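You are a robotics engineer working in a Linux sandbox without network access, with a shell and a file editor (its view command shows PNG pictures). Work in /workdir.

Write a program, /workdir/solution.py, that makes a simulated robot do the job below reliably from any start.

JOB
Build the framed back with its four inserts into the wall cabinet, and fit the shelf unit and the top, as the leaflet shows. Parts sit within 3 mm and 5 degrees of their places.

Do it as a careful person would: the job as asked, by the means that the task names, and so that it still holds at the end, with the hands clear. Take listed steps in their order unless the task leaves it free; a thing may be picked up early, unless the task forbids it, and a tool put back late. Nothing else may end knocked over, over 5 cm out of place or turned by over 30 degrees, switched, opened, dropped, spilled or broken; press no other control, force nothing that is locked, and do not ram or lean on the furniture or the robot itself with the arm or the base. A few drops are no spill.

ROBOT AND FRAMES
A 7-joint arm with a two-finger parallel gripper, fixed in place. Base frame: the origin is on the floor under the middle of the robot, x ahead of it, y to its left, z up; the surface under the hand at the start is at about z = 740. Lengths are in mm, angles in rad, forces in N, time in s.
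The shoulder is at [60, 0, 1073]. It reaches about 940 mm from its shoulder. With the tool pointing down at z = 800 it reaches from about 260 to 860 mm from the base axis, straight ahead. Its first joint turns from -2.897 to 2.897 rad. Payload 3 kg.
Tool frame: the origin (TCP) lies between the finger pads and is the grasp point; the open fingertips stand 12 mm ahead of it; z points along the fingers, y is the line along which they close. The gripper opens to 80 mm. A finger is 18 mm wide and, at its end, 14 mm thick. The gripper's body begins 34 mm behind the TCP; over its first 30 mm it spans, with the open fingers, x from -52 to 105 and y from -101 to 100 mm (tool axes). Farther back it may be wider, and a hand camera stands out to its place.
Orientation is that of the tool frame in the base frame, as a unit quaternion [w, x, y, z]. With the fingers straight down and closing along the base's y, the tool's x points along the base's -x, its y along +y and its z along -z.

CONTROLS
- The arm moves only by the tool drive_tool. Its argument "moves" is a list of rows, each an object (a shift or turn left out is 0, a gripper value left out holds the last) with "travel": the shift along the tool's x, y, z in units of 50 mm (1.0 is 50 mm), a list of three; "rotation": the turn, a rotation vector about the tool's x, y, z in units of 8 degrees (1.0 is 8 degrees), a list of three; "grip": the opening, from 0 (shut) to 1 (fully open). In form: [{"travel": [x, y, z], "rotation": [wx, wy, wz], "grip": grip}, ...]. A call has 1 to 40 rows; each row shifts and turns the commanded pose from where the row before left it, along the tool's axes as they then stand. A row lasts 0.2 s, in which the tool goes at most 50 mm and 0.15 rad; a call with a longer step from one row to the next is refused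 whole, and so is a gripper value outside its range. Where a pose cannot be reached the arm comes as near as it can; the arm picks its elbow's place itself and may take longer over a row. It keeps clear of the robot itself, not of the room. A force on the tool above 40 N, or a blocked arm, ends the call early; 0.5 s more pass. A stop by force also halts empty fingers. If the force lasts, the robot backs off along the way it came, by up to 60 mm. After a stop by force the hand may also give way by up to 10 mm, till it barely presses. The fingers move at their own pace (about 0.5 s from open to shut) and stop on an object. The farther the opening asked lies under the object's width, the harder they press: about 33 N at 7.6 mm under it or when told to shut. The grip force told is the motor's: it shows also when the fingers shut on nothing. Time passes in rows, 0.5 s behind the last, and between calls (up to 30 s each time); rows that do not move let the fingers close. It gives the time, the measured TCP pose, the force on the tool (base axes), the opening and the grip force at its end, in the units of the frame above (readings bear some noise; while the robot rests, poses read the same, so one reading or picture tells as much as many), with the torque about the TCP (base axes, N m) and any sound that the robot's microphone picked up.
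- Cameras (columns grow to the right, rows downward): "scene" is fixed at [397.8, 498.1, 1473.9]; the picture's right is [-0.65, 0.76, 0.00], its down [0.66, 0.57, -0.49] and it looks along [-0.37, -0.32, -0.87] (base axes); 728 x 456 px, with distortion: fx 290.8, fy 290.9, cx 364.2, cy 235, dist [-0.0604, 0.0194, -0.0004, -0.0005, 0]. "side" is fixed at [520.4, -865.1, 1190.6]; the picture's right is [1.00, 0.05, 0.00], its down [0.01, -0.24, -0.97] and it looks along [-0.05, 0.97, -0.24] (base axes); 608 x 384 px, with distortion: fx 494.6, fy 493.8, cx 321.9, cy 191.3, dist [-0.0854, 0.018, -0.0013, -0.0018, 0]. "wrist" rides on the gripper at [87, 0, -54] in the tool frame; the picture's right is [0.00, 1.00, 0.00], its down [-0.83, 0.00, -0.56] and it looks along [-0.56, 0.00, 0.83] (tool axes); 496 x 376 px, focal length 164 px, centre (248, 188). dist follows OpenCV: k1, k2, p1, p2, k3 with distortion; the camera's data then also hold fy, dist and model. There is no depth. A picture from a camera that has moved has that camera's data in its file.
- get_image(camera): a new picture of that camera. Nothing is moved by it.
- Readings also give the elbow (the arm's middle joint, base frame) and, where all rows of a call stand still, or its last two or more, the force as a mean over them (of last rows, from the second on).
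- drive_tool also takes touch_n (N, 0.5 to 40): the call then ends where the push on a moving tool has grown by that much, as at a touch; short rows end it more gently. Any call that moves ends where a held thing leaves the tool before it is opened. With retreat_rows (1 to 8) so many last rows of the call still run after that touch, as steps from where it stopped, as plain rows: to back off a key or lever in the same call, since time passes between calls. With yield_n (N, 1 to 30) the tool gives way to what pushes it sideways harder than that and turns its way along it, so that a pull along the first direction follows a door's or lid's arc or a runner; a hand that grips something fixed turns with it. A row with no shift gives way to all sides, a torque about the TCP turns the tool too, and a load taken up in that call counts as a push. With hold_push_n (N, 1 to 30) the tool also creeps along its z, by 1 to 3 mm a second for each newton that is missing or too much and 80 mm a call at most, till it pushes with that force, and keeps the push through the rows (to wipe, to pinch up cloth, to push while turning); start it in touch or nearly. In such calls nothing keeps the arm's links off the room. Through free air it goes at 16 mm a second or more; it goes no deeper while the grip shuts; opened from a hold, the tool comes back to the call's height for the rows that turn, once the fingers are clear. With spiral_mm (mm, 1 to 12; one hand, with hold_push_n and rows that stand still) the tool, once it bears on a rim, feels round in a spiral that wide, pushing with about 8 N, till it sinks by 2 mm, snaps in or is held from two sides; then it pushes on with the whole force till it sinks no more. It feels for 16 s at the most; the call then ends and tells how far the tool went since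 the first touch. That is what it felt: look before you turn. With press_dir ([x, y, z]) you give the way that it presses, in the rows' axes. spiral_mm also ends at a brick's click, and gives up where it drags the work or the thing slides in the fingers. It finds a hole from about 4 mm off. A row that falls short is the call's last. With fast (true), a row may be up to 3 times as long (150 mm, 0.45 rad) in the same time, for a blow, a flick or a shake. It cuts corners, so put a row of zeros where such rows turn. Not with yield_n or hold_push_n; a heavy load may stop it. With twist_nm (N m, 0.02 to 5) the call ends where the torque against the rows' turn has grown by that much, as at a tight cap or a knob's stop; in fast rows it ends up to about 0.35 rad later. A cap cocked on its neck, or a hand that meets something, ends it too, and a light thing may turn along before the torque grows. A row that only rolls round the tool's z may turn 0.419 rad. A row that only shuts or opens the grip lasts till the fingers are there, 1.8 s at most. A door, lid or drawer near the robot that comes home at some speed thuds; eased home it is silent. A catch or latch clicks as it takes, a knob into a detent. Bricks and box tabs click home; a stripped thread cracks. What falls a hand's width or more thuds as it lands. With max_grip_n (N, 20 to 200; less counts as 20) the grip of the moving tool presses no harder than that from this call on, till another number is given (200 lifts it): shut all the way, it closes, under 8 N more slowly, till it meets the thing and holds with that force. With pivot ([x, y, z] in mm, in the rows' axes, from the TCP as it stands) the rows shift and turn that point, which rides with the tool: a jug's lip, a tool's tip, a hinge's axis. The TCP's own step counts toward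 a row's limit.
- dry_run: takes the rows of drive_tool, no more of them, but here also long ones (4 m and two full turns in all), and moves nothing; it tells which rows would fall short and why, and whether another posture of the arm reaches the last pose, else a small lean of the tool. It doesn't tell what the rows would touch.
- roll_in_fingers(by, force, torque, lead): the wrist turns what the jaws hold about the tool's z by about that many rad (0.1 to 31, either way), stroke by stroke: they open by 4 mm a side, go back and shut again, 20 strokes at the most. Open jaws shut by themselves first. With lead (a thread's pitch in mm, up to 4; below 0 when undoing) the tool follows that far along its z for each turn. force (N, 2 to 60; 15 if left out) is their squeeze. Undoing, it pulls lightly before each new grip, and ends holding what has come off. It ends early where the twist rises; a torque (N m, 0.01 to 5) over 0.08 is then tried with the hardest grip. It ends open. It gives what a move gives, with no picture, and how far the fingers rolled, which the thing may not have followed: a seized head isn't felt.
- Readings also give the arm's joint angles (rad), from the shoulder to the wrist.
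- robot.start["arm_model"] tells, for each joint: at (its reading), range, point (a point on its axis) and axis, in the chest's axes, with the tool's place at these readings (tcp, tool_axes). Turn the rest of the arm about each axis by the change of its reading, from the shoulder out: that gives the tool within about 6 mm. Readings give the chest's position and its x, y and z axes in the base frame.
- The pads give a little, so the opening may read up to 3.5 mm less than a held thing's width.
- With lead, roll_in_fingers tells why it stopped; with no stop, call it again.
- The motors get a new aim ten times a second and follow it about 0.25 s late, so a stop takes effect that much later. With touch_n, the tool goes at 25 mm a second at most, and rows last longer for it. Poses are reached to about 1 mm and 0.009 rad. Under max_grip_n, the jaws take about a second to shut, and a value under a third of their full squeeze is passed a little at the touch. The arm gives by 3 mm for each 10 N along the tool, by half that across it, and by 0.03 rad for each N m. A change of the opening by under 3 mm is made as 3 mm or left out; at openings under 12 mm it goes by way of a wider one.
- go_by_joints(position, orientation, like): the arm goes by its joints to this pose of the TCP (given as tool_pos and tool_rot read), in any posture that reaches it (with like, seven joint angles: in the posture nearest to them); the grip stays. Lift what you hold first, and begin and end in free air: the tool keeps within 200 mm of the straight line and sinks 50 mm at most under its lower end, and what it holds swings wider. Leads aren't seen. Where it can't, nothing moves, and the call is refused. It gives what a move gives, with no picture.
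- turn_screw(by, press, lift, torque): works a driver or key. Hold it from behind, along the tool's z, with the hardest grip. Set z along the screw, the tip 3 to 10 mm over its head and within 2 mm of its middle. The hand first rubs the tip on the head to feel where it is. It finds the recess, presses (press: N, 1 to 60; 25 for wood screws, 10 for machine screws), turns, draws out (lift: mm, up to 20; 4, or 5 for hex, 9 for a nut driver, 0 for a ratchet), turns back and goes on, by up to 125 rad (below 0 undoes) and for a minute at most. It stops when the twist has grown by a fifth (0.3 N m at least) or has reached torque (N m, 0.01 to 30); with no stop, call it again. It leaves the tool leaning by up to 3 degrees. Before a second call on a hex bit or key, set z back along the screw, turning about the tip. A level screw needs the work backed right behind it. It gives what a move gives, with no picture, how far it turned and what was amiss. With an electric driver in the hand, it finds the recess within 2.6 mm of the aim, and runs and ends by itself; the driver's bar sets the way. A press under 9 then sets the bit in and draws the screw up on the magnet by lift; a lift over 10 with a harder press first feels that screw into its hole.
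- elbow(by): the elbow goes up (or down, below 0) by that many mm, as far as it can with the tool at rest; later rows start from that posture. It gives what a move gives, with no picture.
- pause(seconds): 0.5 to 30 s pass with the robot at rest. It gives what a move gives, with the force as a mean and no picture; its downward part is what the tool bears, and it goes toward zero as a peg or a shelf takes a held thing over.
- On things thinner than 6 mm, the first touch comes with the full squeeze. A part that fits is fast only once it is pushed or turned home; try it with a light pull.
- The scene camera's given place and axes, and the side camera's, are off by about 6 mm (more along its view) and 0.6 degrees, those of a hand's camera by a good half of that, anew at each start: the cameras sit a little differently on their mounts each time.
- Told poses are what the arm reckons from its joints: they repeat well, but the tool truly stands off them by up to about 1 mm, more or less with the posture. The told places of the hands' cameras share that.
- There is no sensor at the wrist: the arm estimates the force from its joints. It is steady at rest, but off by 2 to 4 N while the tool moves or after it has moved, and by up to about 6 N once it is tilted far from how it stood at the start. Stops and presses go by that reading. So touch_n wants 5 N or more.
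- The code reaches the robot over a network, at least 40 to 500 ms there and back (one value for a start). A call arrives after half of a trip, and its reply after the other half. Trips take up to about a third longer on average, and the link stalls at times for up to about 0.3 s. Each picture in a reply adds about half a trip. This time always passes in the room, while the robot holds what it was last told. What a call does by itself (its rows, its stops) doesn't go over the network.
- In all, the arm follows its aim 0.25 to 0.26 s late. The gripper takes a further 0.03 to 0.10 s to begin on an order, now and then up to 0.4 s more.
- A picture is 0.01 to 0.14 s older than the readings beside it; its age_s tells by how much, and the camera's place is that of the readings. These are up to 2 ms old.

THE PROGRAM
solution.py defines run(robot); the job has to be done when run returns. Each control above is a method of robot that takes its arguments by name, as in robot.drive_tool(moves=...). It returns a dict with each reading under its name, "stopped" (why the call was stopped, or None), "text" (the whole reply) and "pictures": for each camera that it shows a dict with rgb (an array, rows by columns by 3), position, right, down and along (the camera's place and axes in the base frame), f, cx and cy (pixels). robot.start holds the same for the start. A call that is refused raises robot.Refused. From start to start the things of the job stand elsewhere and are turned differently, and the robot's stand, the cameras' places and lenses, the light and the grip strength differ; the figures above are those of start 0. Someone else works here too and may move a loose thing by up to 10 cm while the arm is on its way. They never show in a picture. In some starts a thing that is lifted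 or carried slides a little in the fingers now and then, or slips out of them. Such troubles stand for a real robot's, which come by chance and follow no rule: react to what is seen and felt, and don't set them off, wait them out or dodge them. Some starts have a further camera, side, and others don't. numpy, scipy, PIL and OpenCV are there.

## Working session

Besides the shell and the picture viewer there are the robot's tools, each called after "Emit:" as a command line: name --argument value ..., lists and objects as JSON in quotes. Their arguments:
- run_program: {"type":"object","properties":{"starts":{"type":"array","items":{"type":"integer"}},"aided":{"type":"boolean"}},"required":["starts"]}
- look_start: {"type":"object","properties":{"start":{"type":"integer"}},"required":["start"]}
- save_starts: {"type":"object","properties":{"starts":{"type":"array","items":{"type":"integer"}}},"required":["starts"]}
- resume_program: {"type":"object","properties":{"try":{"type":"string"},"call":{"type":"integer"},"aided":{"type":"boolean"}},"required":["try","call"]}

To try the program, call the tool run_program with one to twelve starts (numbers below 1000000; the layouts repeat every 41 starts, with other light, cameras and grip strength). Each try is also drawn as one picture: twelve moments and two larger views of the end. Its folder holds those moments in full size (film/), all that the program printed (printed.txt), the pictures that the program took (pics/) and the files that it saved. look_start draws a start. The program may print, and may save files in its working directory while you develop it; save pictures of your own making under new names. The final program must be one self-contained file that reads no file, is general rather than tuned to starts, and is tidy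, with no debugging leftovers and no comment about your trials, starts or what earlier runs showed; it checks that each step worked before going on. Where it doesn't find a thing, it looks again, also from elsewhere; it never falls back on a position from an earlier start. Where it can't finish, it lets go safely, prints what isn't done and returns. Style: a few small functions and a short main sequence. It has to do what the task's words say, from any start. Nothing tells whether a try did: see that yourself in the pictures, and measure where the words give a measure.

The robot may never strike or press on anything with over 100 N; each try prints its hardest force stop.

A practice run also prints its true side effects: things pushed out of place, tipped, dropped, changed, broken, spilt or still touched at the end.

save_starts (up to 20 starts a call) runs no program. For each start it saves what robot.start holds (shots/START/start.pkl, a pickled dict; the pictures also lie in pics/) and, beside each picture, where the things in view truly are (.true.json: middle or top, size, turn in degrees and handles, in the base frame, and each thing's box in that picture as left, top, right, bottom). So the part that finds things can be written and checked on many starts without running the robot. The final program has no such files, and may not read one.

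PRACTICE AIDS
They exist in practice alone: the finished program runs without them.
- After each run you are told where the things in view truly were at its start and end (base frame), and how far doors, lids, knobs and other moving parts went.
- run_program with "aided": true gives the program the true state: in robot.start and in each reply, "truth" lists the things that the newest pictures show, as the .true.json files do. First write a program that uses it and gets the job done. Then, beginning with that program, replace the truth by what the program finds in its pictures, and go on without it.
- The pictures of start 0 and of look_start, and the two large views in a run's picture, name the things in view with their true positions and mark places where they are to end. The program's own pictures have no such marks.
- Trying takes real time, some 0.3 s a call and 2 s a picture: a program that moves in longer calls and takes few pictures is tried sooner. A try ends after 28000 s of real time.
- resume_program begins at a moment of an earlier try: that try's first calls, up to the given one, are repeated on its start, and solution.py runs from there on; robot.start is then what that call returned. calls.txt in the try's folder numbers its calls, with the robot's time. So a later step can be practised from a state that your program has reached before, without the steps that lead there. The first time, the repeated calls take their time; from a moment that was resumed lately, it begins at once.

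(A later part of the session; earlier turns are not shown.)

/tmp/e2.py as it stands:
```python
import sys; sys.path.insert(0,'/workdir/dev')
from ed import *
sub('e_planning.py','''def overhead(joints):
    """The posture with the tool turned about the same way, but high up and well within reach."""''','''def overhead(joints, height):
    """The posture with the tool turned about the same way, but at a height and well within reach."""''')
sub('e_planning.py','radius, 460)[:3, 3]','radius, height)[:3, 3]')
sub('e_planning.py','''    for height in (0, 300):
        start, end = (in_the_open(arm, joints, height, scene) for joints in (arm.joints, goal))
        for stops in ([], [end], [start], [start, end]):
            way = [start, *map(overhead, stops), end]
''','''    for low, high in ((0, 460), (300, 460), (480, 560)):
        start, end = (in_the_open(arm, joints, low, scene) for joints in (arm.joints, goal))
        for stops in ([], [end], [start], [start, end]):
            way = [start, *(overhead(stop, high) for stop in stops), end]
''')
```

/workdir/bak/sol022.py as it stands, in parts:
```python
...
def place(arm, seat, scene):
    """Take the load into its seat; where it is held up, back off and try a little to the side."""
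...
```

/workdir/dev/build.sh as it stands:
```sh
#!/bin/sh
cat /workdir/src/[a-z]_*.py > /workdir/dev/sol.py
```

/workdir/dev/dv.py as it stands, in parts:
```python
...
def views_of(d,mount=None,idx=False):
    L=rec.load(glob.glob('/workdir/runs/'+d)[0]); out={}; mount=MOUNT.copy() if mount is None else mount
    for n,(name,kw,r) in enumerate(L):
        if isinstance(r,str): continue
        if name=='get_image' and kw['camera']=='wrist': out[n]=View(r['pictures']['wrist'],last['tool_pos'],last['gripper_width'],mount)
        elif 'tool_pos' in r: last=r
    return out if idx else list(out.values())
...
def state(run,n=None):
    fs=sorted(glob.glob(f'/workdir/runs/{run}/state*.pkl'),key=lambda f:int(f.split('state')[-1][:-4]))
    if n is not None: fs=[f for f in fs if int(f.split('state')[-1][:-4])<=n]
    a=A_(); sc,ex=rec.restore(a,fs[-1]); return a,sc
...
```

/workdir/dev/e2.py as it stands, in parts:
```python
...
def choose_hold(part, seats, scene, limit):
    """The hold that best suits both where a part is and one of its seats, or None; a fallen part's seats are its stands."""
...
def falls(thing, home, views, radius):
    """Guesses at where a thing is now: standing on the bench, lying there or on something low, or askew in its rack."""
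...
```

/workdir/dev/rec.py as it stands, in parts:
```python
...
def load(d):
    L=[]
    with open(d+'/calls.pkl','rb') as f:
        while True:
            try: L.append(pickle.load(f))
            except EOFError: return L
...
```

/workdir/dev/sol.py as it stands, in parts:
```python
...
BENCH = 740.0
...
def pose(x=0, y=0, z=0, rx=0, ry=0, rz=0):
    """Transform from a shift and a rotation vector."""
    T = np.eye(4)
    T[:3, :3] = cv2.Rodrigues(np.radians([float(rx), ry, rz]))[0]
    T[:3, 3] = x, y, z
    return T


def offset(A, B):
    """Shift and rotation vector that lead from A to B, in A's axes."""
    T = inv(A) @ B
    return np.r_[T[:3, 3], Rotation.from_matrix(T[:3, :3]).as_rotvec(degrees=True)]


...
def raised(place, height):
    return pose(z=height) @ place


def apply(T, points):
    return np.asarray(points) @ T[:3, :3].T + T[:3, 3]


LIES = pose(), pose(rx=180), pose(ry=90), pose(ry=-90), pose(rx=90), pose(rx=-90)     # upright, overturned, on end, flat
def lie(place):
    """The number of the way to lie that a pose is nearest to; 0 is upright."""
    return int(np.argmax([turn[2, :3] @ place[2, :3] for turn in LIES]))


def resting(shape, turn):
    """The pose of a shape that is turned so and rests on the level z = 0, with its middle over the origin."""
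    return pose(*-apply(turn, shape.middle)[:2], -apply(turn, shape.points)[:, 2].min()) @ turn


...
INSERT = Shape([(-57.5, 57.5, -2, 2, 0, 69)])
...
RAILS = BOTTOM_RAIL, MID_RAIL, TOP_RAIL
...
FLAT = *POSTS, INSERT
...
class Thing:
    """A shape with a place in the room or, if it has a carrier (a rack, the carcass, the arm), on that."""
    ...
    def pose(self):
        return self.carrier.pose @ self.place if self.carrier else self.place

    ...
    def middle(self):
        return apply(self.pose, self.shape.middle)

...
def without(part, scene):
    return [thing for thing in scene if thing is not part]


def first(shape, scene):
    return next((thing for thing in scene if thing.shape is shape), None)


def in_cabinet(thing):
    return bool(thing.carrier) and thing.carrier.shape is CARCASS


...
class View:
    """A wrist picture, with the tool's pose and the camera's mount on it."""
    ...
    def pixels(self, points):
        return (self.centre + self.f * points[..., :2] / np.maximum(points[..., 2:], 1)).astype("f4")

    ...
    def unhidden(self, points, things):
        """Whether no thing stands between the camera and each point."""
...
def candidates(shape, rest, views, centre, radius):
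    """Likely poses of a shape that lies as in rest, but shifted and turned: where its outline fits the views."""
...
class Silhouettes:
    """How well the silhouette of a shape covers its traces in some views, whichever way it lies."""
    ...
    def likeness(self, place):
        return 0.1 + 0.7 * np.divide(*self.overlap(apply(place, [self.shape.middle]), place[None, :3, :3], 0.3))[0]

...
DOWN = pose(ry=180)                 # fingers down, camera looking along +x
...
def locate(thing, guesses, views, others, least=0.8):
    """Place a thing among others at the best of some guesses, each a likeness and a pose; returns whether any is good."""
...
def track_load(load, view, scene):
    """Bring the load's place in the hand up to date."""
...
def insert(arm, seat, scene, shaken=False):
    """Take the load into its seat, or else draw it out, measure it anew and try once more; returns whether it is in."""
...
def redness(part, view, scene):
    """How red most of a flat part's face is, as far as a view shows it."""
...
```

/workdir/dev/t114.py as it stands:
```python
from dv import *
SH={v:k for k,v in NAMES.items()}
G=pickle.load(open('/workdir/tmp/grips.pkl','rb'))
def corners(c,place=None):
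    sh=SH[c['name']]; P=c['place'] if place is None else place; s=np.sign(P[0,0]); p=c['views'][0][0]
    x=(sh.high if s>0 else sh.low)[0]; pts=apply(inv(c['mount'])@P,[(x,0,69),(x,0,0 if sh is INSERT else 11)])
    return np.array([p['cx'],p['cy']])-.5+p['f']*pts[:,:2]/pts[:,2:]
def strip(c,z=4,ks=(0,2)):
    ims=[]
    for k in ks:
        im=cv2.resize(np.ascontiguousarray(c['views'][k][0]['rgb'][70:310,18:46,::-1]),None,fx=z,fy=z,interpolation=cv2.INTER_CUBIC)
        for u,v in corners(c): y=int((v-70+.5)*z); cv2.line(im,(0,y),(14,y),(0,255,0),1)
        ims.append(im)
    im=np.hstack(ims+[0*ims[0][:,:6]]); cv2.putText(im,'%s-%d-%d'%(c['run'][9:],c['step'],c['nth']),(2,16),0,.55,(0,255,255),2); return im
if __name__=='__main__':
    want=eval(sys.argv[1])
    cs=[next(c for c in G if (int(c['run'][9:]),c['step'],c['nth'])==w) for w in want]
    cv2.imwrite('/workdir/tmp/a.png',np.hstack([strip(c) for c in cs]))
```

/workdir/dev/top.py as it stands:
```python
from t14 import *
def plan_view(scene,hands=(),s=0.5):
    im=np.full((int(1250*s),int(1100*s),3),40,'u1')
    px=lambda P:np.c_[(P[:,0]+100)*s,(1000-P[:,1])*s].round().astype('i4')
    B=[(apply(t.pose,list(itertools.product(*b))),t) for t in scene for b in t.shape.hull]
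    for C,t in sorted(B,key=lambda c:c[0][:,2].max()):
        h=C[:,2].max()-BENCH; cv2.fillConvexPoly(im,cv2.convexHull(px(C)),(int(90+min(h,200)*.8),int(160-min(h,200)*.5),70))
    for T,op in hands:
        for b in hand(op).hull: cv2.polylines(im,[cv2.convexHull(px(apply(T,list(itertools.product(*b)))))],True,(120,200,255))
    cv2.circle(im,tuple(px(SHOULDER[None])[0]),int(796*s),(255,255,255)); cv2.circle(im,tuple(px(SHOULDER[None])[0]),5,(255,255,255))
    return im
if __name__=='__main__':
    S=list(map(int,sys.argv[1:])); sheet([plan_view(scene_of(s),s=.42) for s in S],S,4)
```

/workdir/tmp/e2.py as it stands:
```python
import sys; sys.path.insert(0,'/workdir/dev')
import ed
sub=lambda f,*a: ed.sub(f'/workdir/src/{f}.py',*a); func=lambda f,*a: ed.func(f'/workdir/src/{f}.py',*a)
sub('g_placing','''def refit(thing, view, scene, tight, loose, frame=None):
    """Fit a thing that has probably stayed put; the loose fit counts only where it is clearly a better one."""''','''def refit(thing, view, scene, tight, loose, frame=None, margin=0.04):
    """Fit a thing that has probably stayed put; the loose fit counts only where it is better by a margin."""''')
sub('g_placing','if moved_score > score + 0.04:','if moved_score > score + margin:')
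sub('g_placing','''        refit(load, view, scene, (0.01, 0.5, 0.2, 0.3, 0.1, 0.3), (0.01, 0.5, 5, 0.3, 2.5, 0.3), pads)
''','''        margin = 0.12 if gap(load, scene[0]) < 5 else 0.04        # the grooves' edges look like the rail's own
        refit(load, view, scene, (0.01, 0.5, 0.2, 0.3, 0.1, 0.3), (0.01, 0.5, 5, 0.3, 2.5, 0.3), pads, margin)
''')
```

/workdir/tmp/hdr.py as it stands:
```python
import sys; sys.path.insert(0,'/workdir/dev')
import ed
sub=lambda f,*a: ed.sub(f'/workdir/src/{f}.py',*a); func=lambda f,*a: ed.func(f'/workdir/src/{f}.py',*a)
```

View /workdir/tmp/a.png

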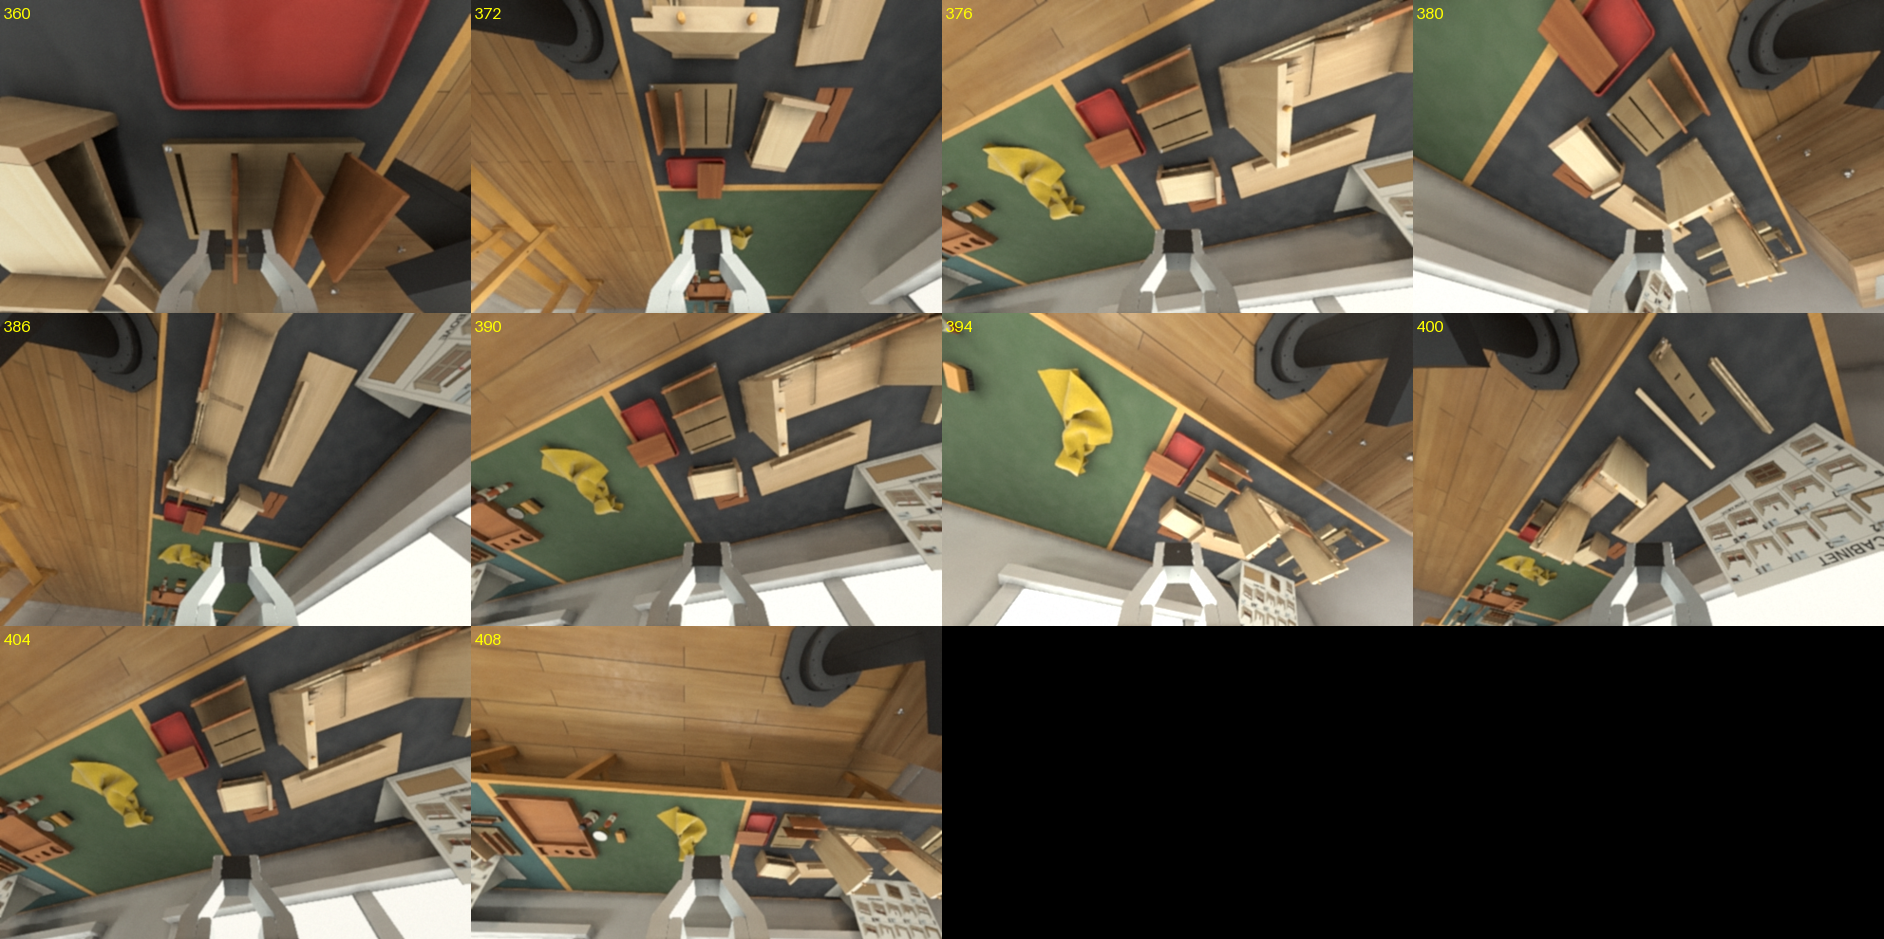

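```bash
cd /workdir/dev && cat > t116.py <<'E'
from rp import *
run='045_start560'
a,sc=state(run); vs=views_of(run,a.mount,True)
views=[vs[i] for i in (372,376,380)]
racked=[t for t in sc if t.shape is INSERT and not in_cabinet(t)]
print([(t.middle,t.carrier and t.carrier.name) for t in racked])
part=min(racked,key=lambda t:norm(t.middle[:2]-(658,275))); known=without(part,sc)
print('tray',apply(first(FURNITURE,sc).pose,(773,-9,0)))
for z in (14,22):
    rest=raised(resting(INSERT,LIES[4]),BENCH+z)
    for l,p in candidates(INSERT,rest,views,part.middle,220):
        t=Thing(INSERT,p); m=t.middle; s=[fit(t,views,known,sg) for sg in TUMBLED][-1]
        print(z,round(l,2),m,round(s,2),t.middle,t.pose[2,:3],round(Silhouettes(INSERT,views,known).likeness(t.pose),2))
v=views[1]
print([v.image[y,x] for x,y in ((172,150),(160,110),(100,100),(260,210),(300,100))],[v.redness[y,x] for x,y in ((172,150),(160,110),(100,100),(260,210))])
E
python3 t116.py
```

```text
[(array([623.02, 239.01, 779.36]), 'insert rack'), (array([587.65, 203.68, 779.46]), 'insert rack'), (array([658.4 , 274.35, 779.25]), 'insert rack')]
tray [745.02 150.47 738.67]
14 0.53 [714.4  120.35 756.  ] 0.53 [718.02 118.81 761.18] [-0.02  1.    0.06] 0.25
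14 0.44 [840.4  459.35 756.  ] 0.87 [846.44 463.18 744.79] [0.   1.   0.01] 0.18
14 0.41 [594.4  225.35 756.  ] 0.53 [596.1  225.41 752.79] [-0.07  0.95  0.31] 0.05
14 0.37 [744.4  180.35 756.  ] 0.34 [743.72 176.72 761.34] [-0.04  1.    0.05] 0.31
14 0.37 [795.4  162.35 756.  ] 0.74 [782.93 164.82 760.36] [-0.08  1.    0.  ] 0.3
14 0.33 [636.4  300.35 756.  ] 0.79 [639.21 301.23 753.18] [ 0.05  1.   -0.01] -0.07
14 0.33 [684.4  252.35 756.  ] 0.84 [685.4  255.05 752.88] [-0.05  1.    0.01] -0.07
22 0.48 [714.4  126.35 764.  ] 0.43 [718.3  119.02 764.36] [0.04 1.   0.  ] 0.23
22 0.44 [603.4  219.35 764.  ] 0.72 [595.69 225.04 752.07] [ 0.06  0.94 -0.34] 0.04
22 0.41 [834.4  456.35 764.  ] 0.87 [845.73 462.68 745.7 ] [-0.    1.   -0.01] 0.15
22 0.37 [741.4  180.35 764.  ] 0.35 [742.74 176.07 765.28] [-0.08  0.98  0.17] 0.31
22 0.35 [636.4  300.35 764.  ] 0.78 [639.19 301.22 753.46] [ 0.05  1.   -0.01] -0.07
22 0.35 [684.4  252.35 764.  ] 0.84 [685.25 254.9  753.36] [-0.04  1.    0.01] -0.07
22 0.34 [792.4  165.35 764.  ] 0.82 [782.05 165.85 764.96] [-0.03  1.    0.02] 0.29
[array([159.,  98.,  60.], dtype=float32), array([166.,  64.,  55.], dtype=float32), array([104., 120.,  87.], dtype=float32), array([254., 236., 194.], dtype=float32), array([139., 115.,  82.], dtype=float32)] [np.float32(1.0068786), np.float32(1.9090927), np.float32(-0.29230356), np.float32(0.1667285)]
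```

```bash
cd /workdir && (cat tmp/hdr.py; cat <<'E'
sub('f_handling','''    rests = [raised(resting(shape, LIES[way]), BENCH + z) for way in ways for z in (0, 14)[:1 + (shape in RAILS + FLAT)]]
''','''    levels = (0, 14, 22)[:1 + (shape in RAILS + FLAT) + (shape is INSERT)]        # bench, rack, rim of the scrap tray
    rests = [raised(resting(shape, LIES[way]), BENCH + z) for way in ways for z in levels]
''')
sub('a_geometry','(720, 826, -88, 70, 0, 24)','(720, 826, -88, 70, 0, 22)')
E
) > tmp/e2.py; python3 tmp/e2.py; dev/build.sh; cd dev; cat > t117.py <<'E'
from rp import *
run='045_start560'
a,sc=state(run); vs=views_of(run,a.mount,True)
racked=[t for t in sc if t.shape is INSERT and not in_cabinet(t)]
part=min(racked,key=lambda t:norm(t.middle[:2]-(658,275))); known=without(part,sc)
for ids,r,least in (((372,376,380),220,1.05),((372,376,380,386,390,394),350,.95)):
    views=[vs[i] for i in ids]; found=Thing(INSERT,part.pose)
    print(locate(found,falls(found,views,known,r),views,known,least), found.pose is not None and found.middle)
    if found.pose is not None:
        h=choose_hold(found,[],known,15) or choose_hold(found,[],known,28); print(h and (h.cost,offset(DOWN,h.grasp),h.seat.middle,lie(h.seat.pose)))
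E
python3 t117.py
```

```text
    insert 3 0.31 0.32 [531.  68. 798.] [0.8  0.6  0.09]
    crack [0.65 0.02]
    insert 4 0.29 0.72 [743. 176. 763.] [-0.  1.  0.]
    crack [0.59 0.06]
    insert 4 0.25 0.66 [718. 119. 764.] [0. 1. 0.]
    crack [0.63 0.02]
    insert 4 0.23 1.0 [783. 165. 765.] [-0.  1.  0.]
False False
    crack [0.01 0.25]
    insert 4 0.31 -0.19 [309. -79. 821.] [-0.51  0.73  0.46]
    insert 2 0.31 0.47 [312. -71. 824.] [-0.89 -0.37 -0.26]
    insert 1 0.31 0.29 [418. -72. 800.] [0.62 0.12 0.77]
    insert 3 0.31 0.32 [354. -76. 809.] [ 0.86 -0.17 -0.48]
    insert 0 0.31 0.29 [362. -72. 813.] [-0.62 -0.15  0.77]
    insert 3 0.31 0.31 [325. -72. 799.] [ 0.99 -0.05 -0.1 ]
    insert 0 0.31 0.49 [313. -62. 800.] [0.51 0.15 0.85]
    insert 2 0.31 0.38 [333. -68. 798.] [-0.89  0.43  0.11]
    insert 1 0.31 0.4 [381. -73. 802.] [-0.42  0.63  0.66]
    insert 0 0.31 0.44 [346. -71. 815.] [0.06 0.5  0.86]
    crack [0.63 0.02]
    insert 4 0.26 0.84 [774. 175. 764.] [ 0.  1. -0.]
    crack [0.59 0.05]
    insert 4 0.26 0.65 [718. 119. 764.] [ 0.  1. -0.]
    crack [0.51 0.25]
    insert 4 0.16 0.37 [840. 458. 755.] [-0.  1.  0.]
    crack [0.52 0.27]
    insert 4 0.12 0.08 [834. 453. 764.] [ 0.  1. -0.]
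False False
```

```bash
cd /workdir && awk '/^STEP 4/{on=1} on' runs/045_start452/log.txt | grep -v "^  #.*\(go_by\|pict\)" | grep -v "travel\|^    " | cut -c1-175 | sed -n '1,75p'
```

```text
STEP 4 insert
   hold insert 6.7 [ -30.      0.    -58.     18.82    0.   -179.01] [0. 0. 0. 0. 0. 0.]
  #226 drive t=364.4 p=[356.7, 349.0, 1009.1] F=[-1.8, -0.9, -1.9] T=[0.1, -0.09, 0.05] w=13.0 
  #233 drive t=379.5 p=[567.2, 224.6, 890.2] F=[-0.1, -0.3, 0.0] T=[0.1, -0.08, 0.02] w=13.0 
   watch [('carcass', 0.7), ('top', 0.89), ('shelf unit', 0.71)]
   far fit 0.89 [ 0.53 -0.7   0.09 -0.07 -0.03  0.05]
  #236 drive t=383.6 p=[567.1, 224.7, 840.0] F=[0.0, -1.5, 0.3] T=[0.26, -0.05, 0.06] w=13.0 
   near fit 0.85 [-0.3  -0.04  0.28 -0.05 -0.1  -0.05]
  #239 drive t=387.2 p=[567.4, 224.8, 800.4] F=[-1.5, 0.2, -0.7] T=[0.12, -0.19, -0.05] w=13.0 
  #240 drive t=388.2 p=[567.4, 224.7, 800.4] F=[-1.5, 0.2, -0.7] T=[0.12, -0.2, -0.05] w=4.4 
   gripped 4.4 [ 0.03 -0.07 -0.06  0.01 -0.12 -0.1 ]
  #241 drive t=389.9 p=[567.3, 224.8, 830.1] F=[-2.2, -0.9, -2.8] T=[0.28, -0.22, -0.12] w=4.4 
  #242 drive t=390.9 p=[566.6, 224.9, 890.3] F=[-1.4, -1.3, -3.0] T=[0.36, -0.19, -0.03] w=4.4 
  #243 drive t=393.4 p=[566.1, 224.5, 1049.8] F=[-0.2, -1.0, -2.3] T=[0.25, 0.06, -0.04] w=4.4 
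! dropped insert at [ 484.1   297.5  1045.28] home [588.69 203.52 776.86]
  #246 drive t=397.3 p=[454.5, 283.4, 1123.7] F=[-0.6, -0.2, -1.7] T=[0.23, -0.05, -0.05] w=0.0 
   watch [('carcass', 0.57), ('top', 0.92), ('shelf unit', 0.8), ('middle rail', 0.84), ('top rail', 0.87)]
! found again insert [ 86.07 -19.49  74.77  88.82  17.31  47.58] [ 0.21  0.98 -0.01]
  #266 drive t=424.9 p=[411.1, 242.1, 939.7] F=[-0.9, 0.0, -0.6] T=[0.1, -0.26, 0.04] w=0.0 
  #269 drive t=427.2 p=[410.8, 241.8, 980.1] F=[-1.7, -1.0, -1.4] T=[0.14, -0.3, 0.01] w=0.0 
  #272 drive t=432.1 p=[412.9, 341.0, 939.1] F=[-0.5, -0.5, 0.7] T=[0.11, -0.15, 0.01] w=0.0 
  #275 drive t=434.5 p=[412.9, 341.1, 959.5] F=[-0.1, 0.0, -2.0] T=[0.07, -0.07, 0.05] w=0.0 
  #283 drive t=447.6 p=[314.3, 342.8, 939.0] F=[-1.3, -0.6, 1.6] T=[0.18, -0.19, 0.02] w=0.0 
! measured insert [ 86.34 -19.36  72.87  85.89  15.71  48.15] [0.21 0.98 0.05]
   hold insert 11.2 [  49.5    13.74  -34.5   -39.46 -102.8   102.8 ] [0. 0. 0. 0. 0. 0.]
  #286 drive t=456.9 p=[314.2, 342.9, 939.2] F=[-1.4, -0.6, 1.5] T=[0.2, -0.19, 0.02] w=73.6 
  #287 drive t=458.0 p=[314.7, 343.6, 959.3] F=[-0.6, -0.8, -2.6] T=[0.18, -0.18, 0.03] w=73.6 
   watch [('carcass', 0.62), ('insert', 0.59)]
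   far fit 0.59 [-0.12  0.17 -0.33 -0.05 -0.21 -0.01]
  #293 drive t=466.7 p=[386.9, 337.8, 811.9] F=[-2.7, 1.0, 0.2] T=[0.09, -0.21, 0.45] w=73.6 
   near fit 0.55 [ 0.04 -0.    0.02 -0.01  0.02 -0.  ]
  #296 drive t=470.1 p=[385.4, 339.4, 772.7] F=[-1.6, -0.7, -0.4] T=[0.08, -0.02, 0.27] w=73.6 
  #297 drive t=471.6 p=[385.3, 339.4, 772.5] F=[-1.5, -0.8, -0.4] T=[0.08, -0.01, 0.26] w=67.6 
   gripped 67.6 [ 0.12 -0.19 -0.45 -0.16 -0.12 -0.14]
  #298 drive t=473.3 p=[385.2, 339.6, 802.3] F=[-2.3, -0.9, -3.0] T=[0.01, -0.05, 0.21] w=67.6 
  #299 drive t=474.3 p=[385.6, 339.3, 862.3] F=[-1.4, -1.4, -2.3] T=[0.01, -0.01, 0.25] w=67.6 
  #300 drive t=476.1 p=[385.3, 340.0, 959.6] F=[-1.3, -0.8, -2.1] T=[-0.01, 0.01, 0.04] w=0.0 stopped in row 5: the held thing left the tool; the commande
! dropped insert at [363.42 293.29 956.32] home [363.22 292.78 769.25]
  #301 drive t=477.1 p=[385.1, 339.7, 1019.5] F=[-2.9, 0.9, -1.4] T=[-0.1, -0.12, 0.47] w=0.0 
   watch [('carcass', 0.64), ('top', 0.87), ('shelf unit', 0.75)]
! found again insert [-47.28  -2.53  92.5    0.67  50.76   0.54] [0.11 0.98 0.19]
  #316 drive t=497.8 p=[267.7, 291.3, 936.5] F=[-0.4, -1.3, -1.4] T=[0.26, -0.13, 0.02] w=0.0 
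  #319 drive t=499.9 p=[267.1, 290.8, 956.9] F=[-1.6, -1.1, -2.2] T=[0.34, -0.19, -0.01] w=0.0 
  #323 drive t=505.9 p=[364.8, 308.0, 936.0] F=[0.1, -0.8, -0.3] T=[0.21, -0.03, 0.08] w=0.0 
  #326 drive t=507.8 p=[363.6, 308.3, 956.4] F=[-0.5, -0.1, -3.3] T=[0.12, -0.1, 0.04] w=0.0 
  #329 drive t=512.5 p=[348.5, 405.9, 935.5] F=[-0.9, -1.2, -0.9] T=[0.12, -0.11, 0.07] w=0.0 
  #332 drive t=514.8 p=[348.2, 405.5, 955.6] F=[-0.6, -0.2, -0.7] T=[0.05, -0.07, -0.09] w=0.0 
  #340 drive t=529.5 p=[251.1, 388.5, 935.9] F=[-1.4, -0.5, 0.5] T=[0.25, -0.17, 0.08] w=0.0 
! measured insert [-47.1   -2.1   92.51   1.28  50.52   0.84] [0.12 0.98 0.18]
   shift insert 1.9 [ -0.    13.15 -34.5   89.    15.69  15.69] [0. 0. 0. 0. 0. 0.] [ -72.39   10.98 -110.43   10.51    0.63   -6.85] None
  #343 drive t=539.6 p=[251.1, 388.5, 936.0] F=[-1.3, -0.6, 0.4] T=[0.26, -0.17, 0.08] w=73.6 
  #344 drive t=541.0 p=[251.3, 389.1, 995.8] F=[-1.8, -0.3, -1.4] T=[0.12, -0.18, 0.04] w=73.6 
  #346 drive t=544.5 p=[309.6, 350.2, 869.0] F=[-1.6, -1.5, 0.8] T=[0.25, -0.23, 0.03] w=73.6 
   watch [('carcass', 0.63), ('top', 0.66), ('insert', 0.54)]
   far fit 0.55 [ 1.   -0.4   0.13 -0.    0.02  0.02]
  #349 drive t=548.5 p=[316.5, 351.8, 817.4] F=[-1.3, 0.2, -1.3] T=[0.21, -0.13, 0.15] w=73.6 
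   near fit 0.68 [-0.33 -0.2  -0.09 -0.02 -0.02  0.03]
  #352 drive t=551.9 p=[309.4, 349.8, 779.0] F=[-1.3, -0.4, -1.0] T=[0.22, -0.14, 0.06] w=73.6 
  #353 drive t=553.4 p=[309.2, 349.8, 778.7] F=[-1.6, -0.4, -1.0] T=[0.21, -0.15, 0.07] w=67.6 
   gripped 67.6 [ 0.03 -0.53 -0.01 -0.17  0.1   0.01]
  #354 drive t=555.9 p=[309.7, 349.8, 868.1] F=[-2.3, 0.7, -1.5] T=[-0.01, -0.25, -0.02] w=67.6 
  #355 drive t=557.0 p=[309.5, 349.1, 907.2] F=[-2.0, -1.3, -3.0] T=[0.37, -0.15, -0.06] w=67.6 
  #359 drive t=560.3 p=[384.9, 453.2, 805.7] F=[-0.4, 0.0, -0.9] T=[0.19, -0.12, 0.08] w=67.6 
   fit insert 0.92 [-0.06 -0.04  0.09  0.32  0.15  0.19] 0.92 [-0.08 -0.07  0.01  0.5   0.08  0.22]
  #362 drive t=562.8 p=[384.9, 453.6, 792.7] F=[-0.6, -0.8, 0.3] T=[0.29, -0.16, 0.02] w=67.6 
  #365 drive t=564.9 p=[385.0, 453.4, 781.0] F=[-0.9, 0.5, -0.2] T=[0.08, -0.14, -0.07] w=67.6 
   fit insert 0.95 [-0.07  0.04  0.08 -0.08 -0.   -0.05] 0.95 [-0.05  0.05  0.1  -0.12  0.05 -0.05]
  #368 drive t=567.7 p=[384.9, 453.7, 772.7] F=[-1.2, -0.8, -1.2] T=[0.31, -0.17, -0.02] w=67.6 
   at [ 0.  0. 18.  0.  0.  0.] [-0.41  0.4  17.76  0.14 -0.07  0.11] 
  #369 drive t=568.9 p=[385.7, 452.9, 770.2] F=[-0.8, -0.4, -0.1] T=[0.18, -0.18, 0.02] w=67.6 
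   at [ 0.  0. 15.  0.  0.  0.] [ 0.39 -0.4  15.26  0.14 -0.07  0.11] 
  #370 drive t=570.2 p=[386.2, 453.0, 754.6] F=[-3.2, 0.6, 5.0] T=[0.03, -0.16, 0.02] w=67.6 
   at [ 0.  0. -3.  0.  0.  0.] [ 0.86 -0.32 -0.44  0.12  0.11  0.08] 
   fit insert 0.96 [ 0.08 -0.17 -0.05 -0.09 -0.06  0.01] 0.96 [ 0.01 -0.2  -0.04 -0.03 -0.24  0.02]
   end [ 0.99 -0.62 -0.49 -0.1   0.04 -0.07] left -0.3
```

```bash
cd /workdir/dev && cat > t118.py <<'E'
from t114 import *
def find(w): return next(c for c in G if (int(c['run'][9:]),c['step'],c['nth'])==w)
for w,rows in (((478,4,1),(232.5,137.5)),((325,5,1),(232.5,138.5)),((459,5,1),(253,172)),((459,5,2),(284.5,174)),((459,5,3),(287.5,117.5)),((266,9,2),(253,170))):
    c=find(w); P=c['place']; pads=pose(*inv(P)[:3,3])
    r=least_squares(lambda x:corners(c,P@pads@pose(z=x[0],ry=x[1])@inv(pads))[:,1]-rows,[0,0]); print(w,corners(c)[:,1],r.x,pads[:3,3],offset(DOWN,inv(P))[3:],c['slips'][:3])
# width profiles
def widths(c,k):
    im=c['views'][k][0]['rgb'].astype('f4'); im=cv2.blur(im,(1,5)); big=cv2.resize(im,None,fx=4,fy=1,interpolation=cv2.INTER_CUBIC)
    g=norm(cv2.Sobel(np.log(big.clip(0)+20),-1,1,0),axis=2); return g
E
python3 t118.py; python3 - <<'E'
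import sys; sys.path.insert(0,'/workdir/dev')
from t114 import *
I=[c for c in G if c['name']=='insert']; print(len(I))
d=np.random.default_rng(1); cs=[I[i] for i in d.choice(len(I),16,replace=False)]
cv2.imwrite('/workdir/tmp/a.png',np.hstack([strip(c,ks=(0,)) for c in cs]))
E
```

```text
(478, 4, 1) [283.32 150.9 ] [-15.88  -0.54] [-14.52   0.    45.92] [  0.   -12.09   0.  ] [[0.75, -2.4, 0.64, 0.34, 0.3], [0.0, -0.8, 0.54, 0.38, 0.0], [-16.75, -1.0, 0.68, 0.48, 0.1]]
(325, 5, 1) [264.05 156.82] [-16.67   6.04] [-30.16   0.    57.98] [  0.   -12.25   0.  ] [[0.5, 11.8, 0.8, 0.29, 0.36], [-8.75, 0.8, 0.63, 0.6, 0.16], [0.75, 6.4, 0.69, 0.25, 0.26]]
(459, 5, 1) [251.22 171.1 ] [ 1.01 -0.3 ] [-29.86   0.    58.06] [0.   0.12 0.  ] [[-3.0, -2.2, 0.58, 0.55, 0.22], [-9.5, -5.0, 0.38, 0.57, 0.15], [0.0, -0.5, 0.37, 0.46, -0.0]]
(459, 5, 2) [251.46 171.18] [10.24  4.82] [-29.98   0.    58.07] [0.   0.06 0.  ] [[-2.75, -5.0, 0.56, 0.73, 0.33], [0.25, 0.4, 0.4, 0.74, 0.0], [0.25, 1.0, 0.31, 0.64, 0.08]]
(459, 5, 3) [231.07 118.55] [6.28 6.5 ] [-0.34  0.   57.86] [  0.   -11.88   0.  ] [[-4.0, -1.4, 0.38, 0.71, 0.28], [-0.75, -0.6, 0.25, 0.83, 0.07], [-0.5, -0.8, 0.31, 0.25, 0.16]]
(266, 9, 2) [239.07 147.63] [ 16.93 -12.64] [-14.59   0.    45.97] [ 0.   -0.03  0.  ] [[-10.75, -3.6, 0.44, 0.22, 0.2], [-1.0, 5.0, 0.39, 0.2, 0.23], [-22.0, 1.8, 0.66, 0.57, 0.41]]
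282
```

View /workdir/tmp/a.png

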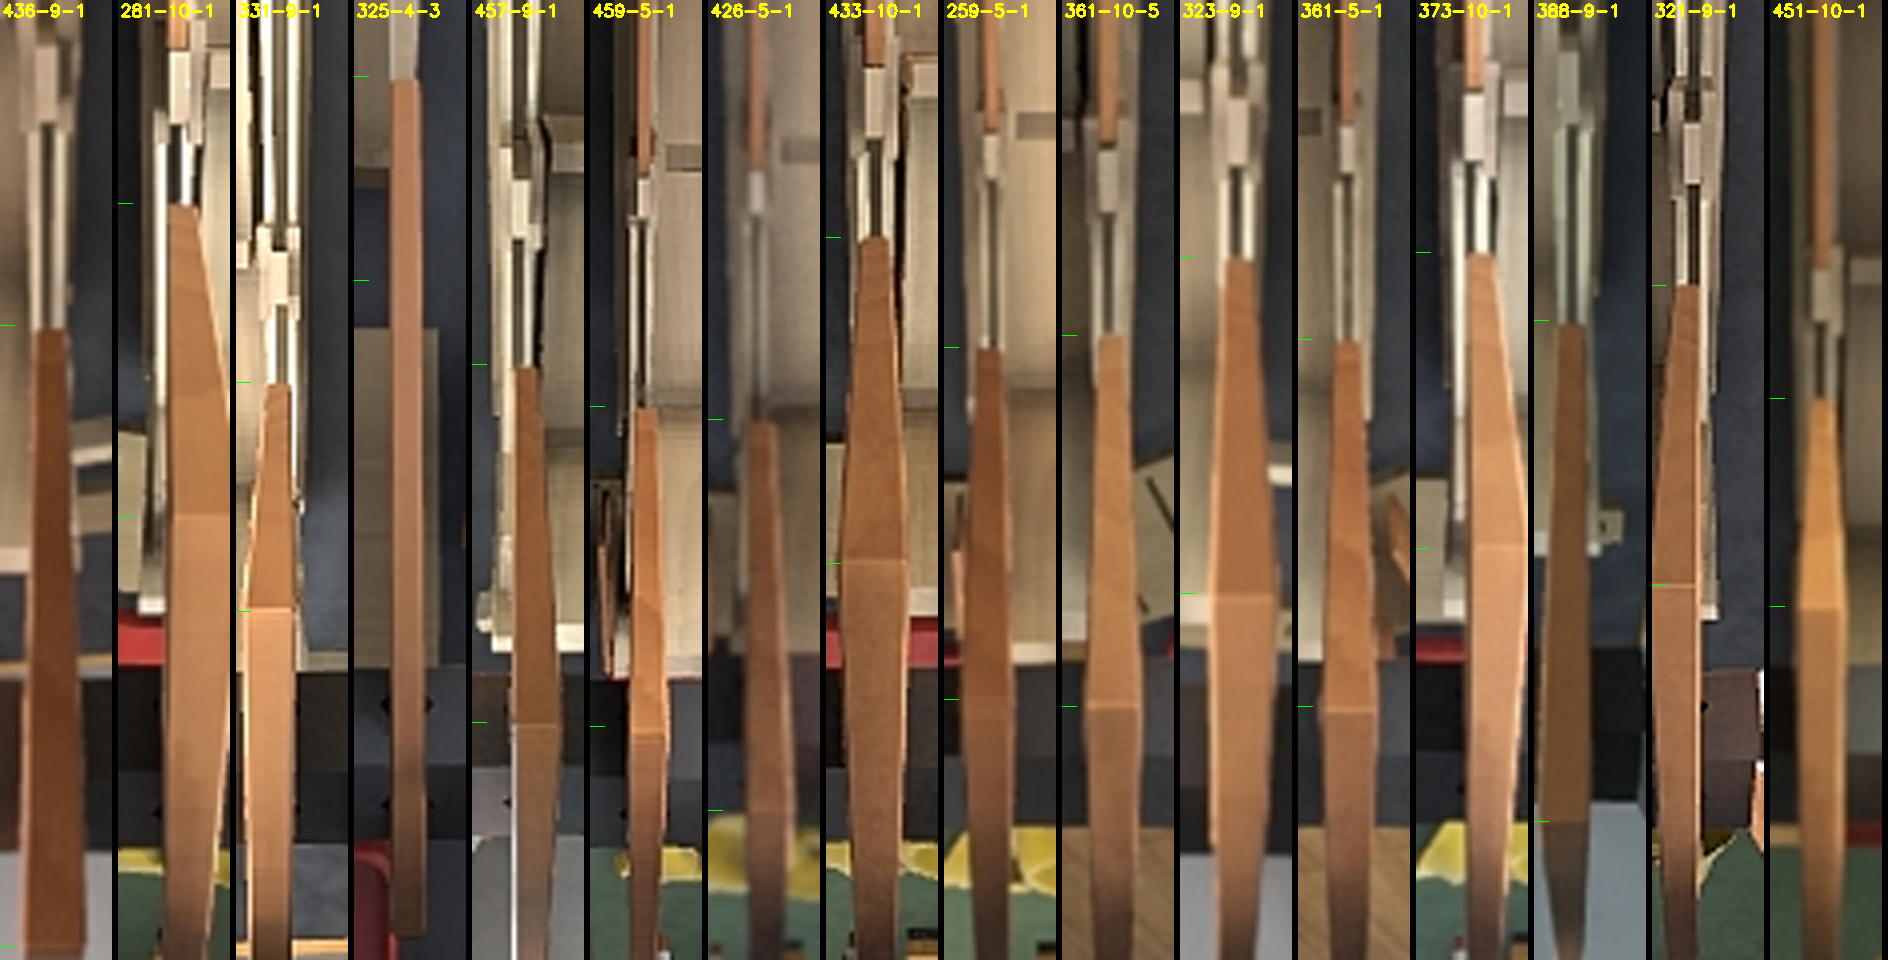

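```bash
cd /workdir/dev && cat > t119.py <<'E'
from t114 import *
import io,contextlib
def mk(c,k):
    p,pos,w=c['views'][k]; p=dict(p); im=np.zeros((376,496,3),'u1'); im[:330,218:278]=p['rgb']; p['rgb']=im
    return View(p,pos,w,c['mount'])
class Hand: pass
TRUE={('478',4,1):(-15.9,-.5),('325',5,1):(-16.7,6),('459',5,2):(10.2,4.8),('459',5,3):(6.3,6.5),('266',9,2):(16.9,-12.6),('276',10,1):(-20,-.4),('325',5,3):(-11.75,-.4),('352',9,1):(-25.5,9.4),('382',5,1):(-19.75,9.8),('447',10,1):(-18,.6),
 ('319',2,1):(-7.25,3.6),('357',1,1):(-9.75,-.2),('388',2,1):(-13,-.2),('416',8,1):(-15,-.2),('459',1,1):(-20,-.6)}
def moved(P,z,t): pads=pose(*inv(P)[:3,3]); return P@pads@pose(z=z,ry=t)@inv(pads)
def trial(fn,c,vs,start,truth,second=True):
    sh=SH[c['name']]; h=Hand(); L=Thing(sh,start,h)
    with contextlib.redirect_stdout(io.StringIO()):
        h.pose=vs[1].tool; L.place=fn(L,vs[:2],[],26,12,.12); sol.track_load(L,vs[1],[])
        if second: h.pose=vs[3].tool; L.place=fn(L,vs[2:],[],14,5,.12)
    pts=[(sh.low[0],0,0),(sh.high[0],0,0)] if sh is INSERT else [(0,0,0)]
    e=apply(inv(truth)@L.place,pts)-pts
    return abs(e[:,0]).max(),abs(e[:,2]).max()
def evaluate(fn,names=('insert',),every=1,verbose=True):
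    d=np.random.default_rng(0); R={'still':[],'real':[],'synth':[]}; bad=[]
    for n,c in enumerate([c for c in G if c['name'] in names]):
        key=(c['run'][9:],c['step'],c['nth']); s,t=d.uniform(2,24),d.normal()*(4 if d.random()<.4 else .7)
        if key not in TRUE and (n%every or c['nth']>1 and c['retries']): continue
        vs=[mk(c,k) for k in range(4)]; P=c['place']
        if key in TRUE: R['real'].append(e:=trial(fn,c,vs,P,moved(P,*TRUE[key]))); bad+=[('real',key,np.round(e,1))]*bool(e[0]>1.6 or e[1]>3); continue
        R['still'].append(e:=trial(fn,c,vs,P,P)); bad+=[('still',key,np.round(e,1))]*bool(e[0]>1 or e[1]>2)
        S=P@inv(pose(*inv(P)[:3,3]+(0,0,-s))@pose(z=-s,ry=t)@inv(pose(*inv(P)[:3,3]+(0,0,-s))))
        if abs(t)<11: R['synth'].append(e:=trial(fn,c,vs,S,P)); bad+=[('synth',key,round(s,1),round(t,1),np.round(e,1))]*bool(verbose>1 and(e[0]>2.5 or e[1]>4))
    for k,v in R.items(): v=np.array(v); print(k,len(v),'x>1.6: %d  x>3: %d  z>3: %d'%((v[:,0]>1.6).sum(),(v[:,0]>3).sum(),(v[:,1]>3).sum()),'median',np.median(v,0))
    if verbose: print(*bad,sep='\n')
if __name__=='__main__': evaluate(slipped,eval(sys.argv[1]),2)
E
(python3 t119.py '("insert",)' > ../tmp/o1.txt 2>&1 & python3 t119.py '("stile","muntin")' > ../tmp/o2.txt 2>&1; wait); cat ../tmp/o1.txt ../tmp/o2.txt
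```

```text
still 131 x>1.6: 0  x>3: 0  z>3: 0 median [0. 0.]
real 10 x>1.6: 5  x>3: 4  z>3: 5 median [0.85 5.97]
synth 131 x>1.6: 12  x>3: 4  z>3: 35 median [0.31 1.34]
('real', ('266', 9, 2), array([16.8, 50.9]))
('real', ('325', 5, 1), array([ 9.9, 11.9]))
('still', ('410', 9, 2), array([0.6, 2. ]))
('real', ('459', 5, 2), array([11.4, 16.7]))
('real', ('459', 5, 3), array([ 9.7, 17.5]))
('real', ('478', 4, 1), array([ 1.7, 19.1]))
still 144 x>1.6: 0  x>3: 0  z>3: 0 median [0. 0.]
real 5 x>1.6: 0  x>3: 0  z>3: 0 median [0. 0.]
synth 144 x>1.6: 11  x>3: 5  z>3: 4 median [0.37 0.22]
```

```bash
cd /workdir/dev && cat > t120.py <<'E'
from t119 import *
def make(wb=1.0,wz=.003,wt=.008,up=.006,wtop=1,width=0,ridge=0,gain_all=True,st=(1.3,1.2),pr=0):
  def slipped2(load, views, scene, slide, pivot, proof):
    shape, view, pads = load.shape, views[-1], pose(*inv(load.place)[:3, 3])
    i = (shape.axis == 1) & (abs(shape.points[:, 1]) < 5.2) & (shape.points[:, 0] * load.place[0, 0] > -20)
    i[i] = view.unhidden(apply(load.pose, shape.points[i] + 0.03 * shape.outward[i]), [load])
    upper = shape.points[i, 2] > shape.middle[2]
    if upper.all() or not upper.any():
        return load.place
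    slips = np.array(list(itertools.product(np.arange(-slide, 0.7 * slide + .8, 0.25), np.linspace(-pivot, pivot, min(10 * pivot, 120) + 1))))
    M=np.tile(np.eye(4),(len(slips),1,1)); M[:,:3,:3]=Rotation.from_euler('y',slips[:,1:],degrees=True).as_matrix(); M[:,2,3]=slips[:,0]
    places = load.place @ pads @ M @ inv(pads)
    points = shape.points[i] @ places[:, :3, :3].transpose(0, 2, 1) + places[:, None, :3, 3]
    u, evidence = view.pixels(apply(inv(view.mount), points)), 1
    for v in views:
        image = cv2.blur(np.log(v.image + 20), (3, 1))
        fine = cv2.filter2D(image, -1, np.array([-1, -1, -1, 5, 6, 0, -6, -5, 1, 1, 1])[:, None] / 12)
        step = norm(cv2.remap(fine, u, None, cv2.INTER_CUBIC), axis=2)
        if ridge:
            r=cv2.filter2D(image.mean(2), -1, np.array([-1,-1,1,2,1,-1,-1])[:, None] / 4)
            step=step+ridge*cv2.remap(r,u,None,cv2.INTER_CUBIC).clip(0)*upper
        if shape is INSERT:
            red = cv2.filter2D(cv2.blur(v.redness,(3,1)), -1, np.array([-1,-1,-1,0,1,1,1])[:, None] / 3)
            step = np.where(upper, step, np.minimum(step, cv2.remap(red, u, None, cv2.INTER_CUBIC).clip(0))**2*2)
        evidence = np.minimum(evidence, step / (step + 0.15))
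    evidence = np.where((u[..., 1] < FREE_ROWS + 8), evidence, 0.25)
    top, bottom = evidence[:, upper].mean(1), evidence[:, ~upper].mean(1)
    seen = top + bottom * wb*(shape is INSERT)
    if width and shape is INSERT:
        rows=np.arange(100,298,4.); cam=inv(view.mount)@places         # part -> camera
        eye=inv(cam)[:,:3,3]; ray=np.c_[0*rows,(rows-view.centre[1])/view.f,1+0*rows]@cam[:,:3,:3]
        t=(shape.hull[0][::2]-eye[:,None,::2,None])/ray[:,:,::2,None]; enter,leave=t.min(3).max(2),t.max(3).min(2); hit=enter<leave
        ev=0
        for v in views:
            g=norm(cv2.Sobel(cv2.blur(v.image,(1,4)),-1,1,0,ksize=1),axis=2)
            both=[]
            for y in (-2,2):
                yy=(y-eye[:,1,None]-ray[...,1]*enter)/cam[:,0,1,None]
                both.append(v.centre[0]+v.f*yy/enter)
            best=0
            for dx in (-1,-.5,0,.5,1):
                best=np.maximum(best,np.sqrt(np.prod([cv2.remap(g,(b+dx).astype('f4'),(rows+0*b).astype('f4'),cv2.INTER_CUBIC).clip(0) for b in both],0)))
            best=best*hit; ev=ev+(best/(best.max(0)+5)).sum(1)/hit.sum(1).clip(1)/len(views)
        seen=seen+width*ev
    merit = seen + bottom/2*(shape is not INSERT) - abs(slips) @ (wz, wt) - up*slips[:,0].clip(0)
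    best, still = merit.argmax(), (abs(slips) <= st).all(1)
    gain = seen[best] - seen[still].max()
    return places[best] if gain > proof+pr else load.place
  return slipped2
if __name__=='__main__':
    for kw in eval(sys.argv[2]):
        print(kw); t=time.time(); evaluate(make(**kw),eval(sys.argv[1]),3,int(sys.argv[3])); print(round(time.time()-t),'s',flush=True)
E
(timeout 560 python3 t120.py '("insert",)' '[{},dict(ridge=1),dict(ridge=1,wt=.02)]' 1 > ../tmp/o1.txt 2>&1 & timeout 560 python3 t120.py '("insert",)' '[dict(width=1,ridge=1)]' 1 > ../tmp/o2.txt 2>&1; wait); cat ../tmp/o1.txt ../tmp/o2.txt
```

```text
{}
still 85 x>1.6: 4  x>3: 3  z>3: 5 median [0. 0.]
real 10 x>1.6: 4  x>3: 2  z>3: 4 median [0.49 2.05]
synth 85 x>1.6: 4  x>3: 3  z>3: 9 median [0.28 1.09]
('still', ('250', 10, 1), array([ 9.9, 27.7]))
('still', ('257', 9, 1), array([1.1, 3. ]))
('still', ('281', 4, 1), array([ 5.2, 15.5]))
('still', ('321', 4, 1), array([1.8, 4. ]))
('real', ('325', 5, 1), array([6. , 6.8]))
('still', ('411', 4, 2), array([ 3.7, 11. ]))
('real', ('447', 10, 1), array([2., 4.]))
('real', ('459', 5, 2), array([11.4, 16.7]))
('real', ('459', 5, 3), array([2.5, 3.3]))
9 s
{'ridge': 1}
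still 85 x>1.6: 3  x>3: 2  z>3: 3 median [0. 0.]
real 10 x>1.6: 4  x>3: 2  z>3: 5 median [0.99 2.41]
synth 85 x>1.6: 4  x>3: 3  z>3: 9 median [0.26 1.16]
('still', ('250', 10, 1), array([ 9.9, 27.7]))
('still', ('257', 9, 1), array([1. , 2.8]))
('real', ('266', 9, 2), array([1.4, 4.9]))
('still', ('281', 4, 1), array([ 5.2, 15.7]))
('still', ('321', 4, 1), array([2. , 3.9]))
('real', ('325', 5, 1), array([5.7, 6.6]))
('real', ('447', 10, 1), array([2.1, 7.3]))
('real', ('459', 5, 2), array([11.4, 16.7]))
('real', ('459', 5, 3), array([2.5, 3.3]))
11 s
{'ridge': 1, 'wt': 0.02}
still 85 x>1.6: 3  x>3: 2  z>3: 3 median [0. 0.]
real 10 x>1.6: 4  x>3: 2  z>3: 5 median [0.94 2.41]
synth 85 x>1.6: 4  x>3: 4  z>3: 8 median [0.27 1.13]
('still', ('250', 10, 1), array([ 9.9, 27.7]))
('still', ('257', 9, 1), array([1. , 2.8]))
('real', ('266', 9, 2), array([1.3, 5. ]))
('still', ('281', 4, 1), array([ 5.2, 15.7]))
('still', ('321', 4, 1), array([2. , 3.9]))
('real', ('325', 5, 1), array([5.7, 6.6]))
('real', ('447', 10, 1), array([2.1, 7.3]))
('real', ('459', 5, 2), array([11.4, 16.7]))
('real', ('459', 5, 3), array([2.5, 3.3]))
12 s
{'width': 1, 'ridge': 1}
still 85 x>1.6: 2  x>3: 1  z>3: 2 median [0. 0.]
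real 10 x>1.6: 4  x>3: 2  z>3: 4 median [0.39 0.89]
synth 85 x>1.6: 2  x>3: 1  z>3: 8 median [0.26 1.16]
('still', ('250', 10, 1), array([ 9.9, 27.7]))
('still', ('257', 9, 1), array([1. , 2.8]))
('real', ('266', 9, 2), array([15.5, 31.1]))
('still', ('321', 4, 1), array([2. , 3.9]))
('real', ('325', 5, 1), array([5.7, 6.6]))
('real', ('447', 10, 1), array([2.1, 7.8]))
('real', ('459', 5, 3), array([2.5, 3.3]))
125 s
```

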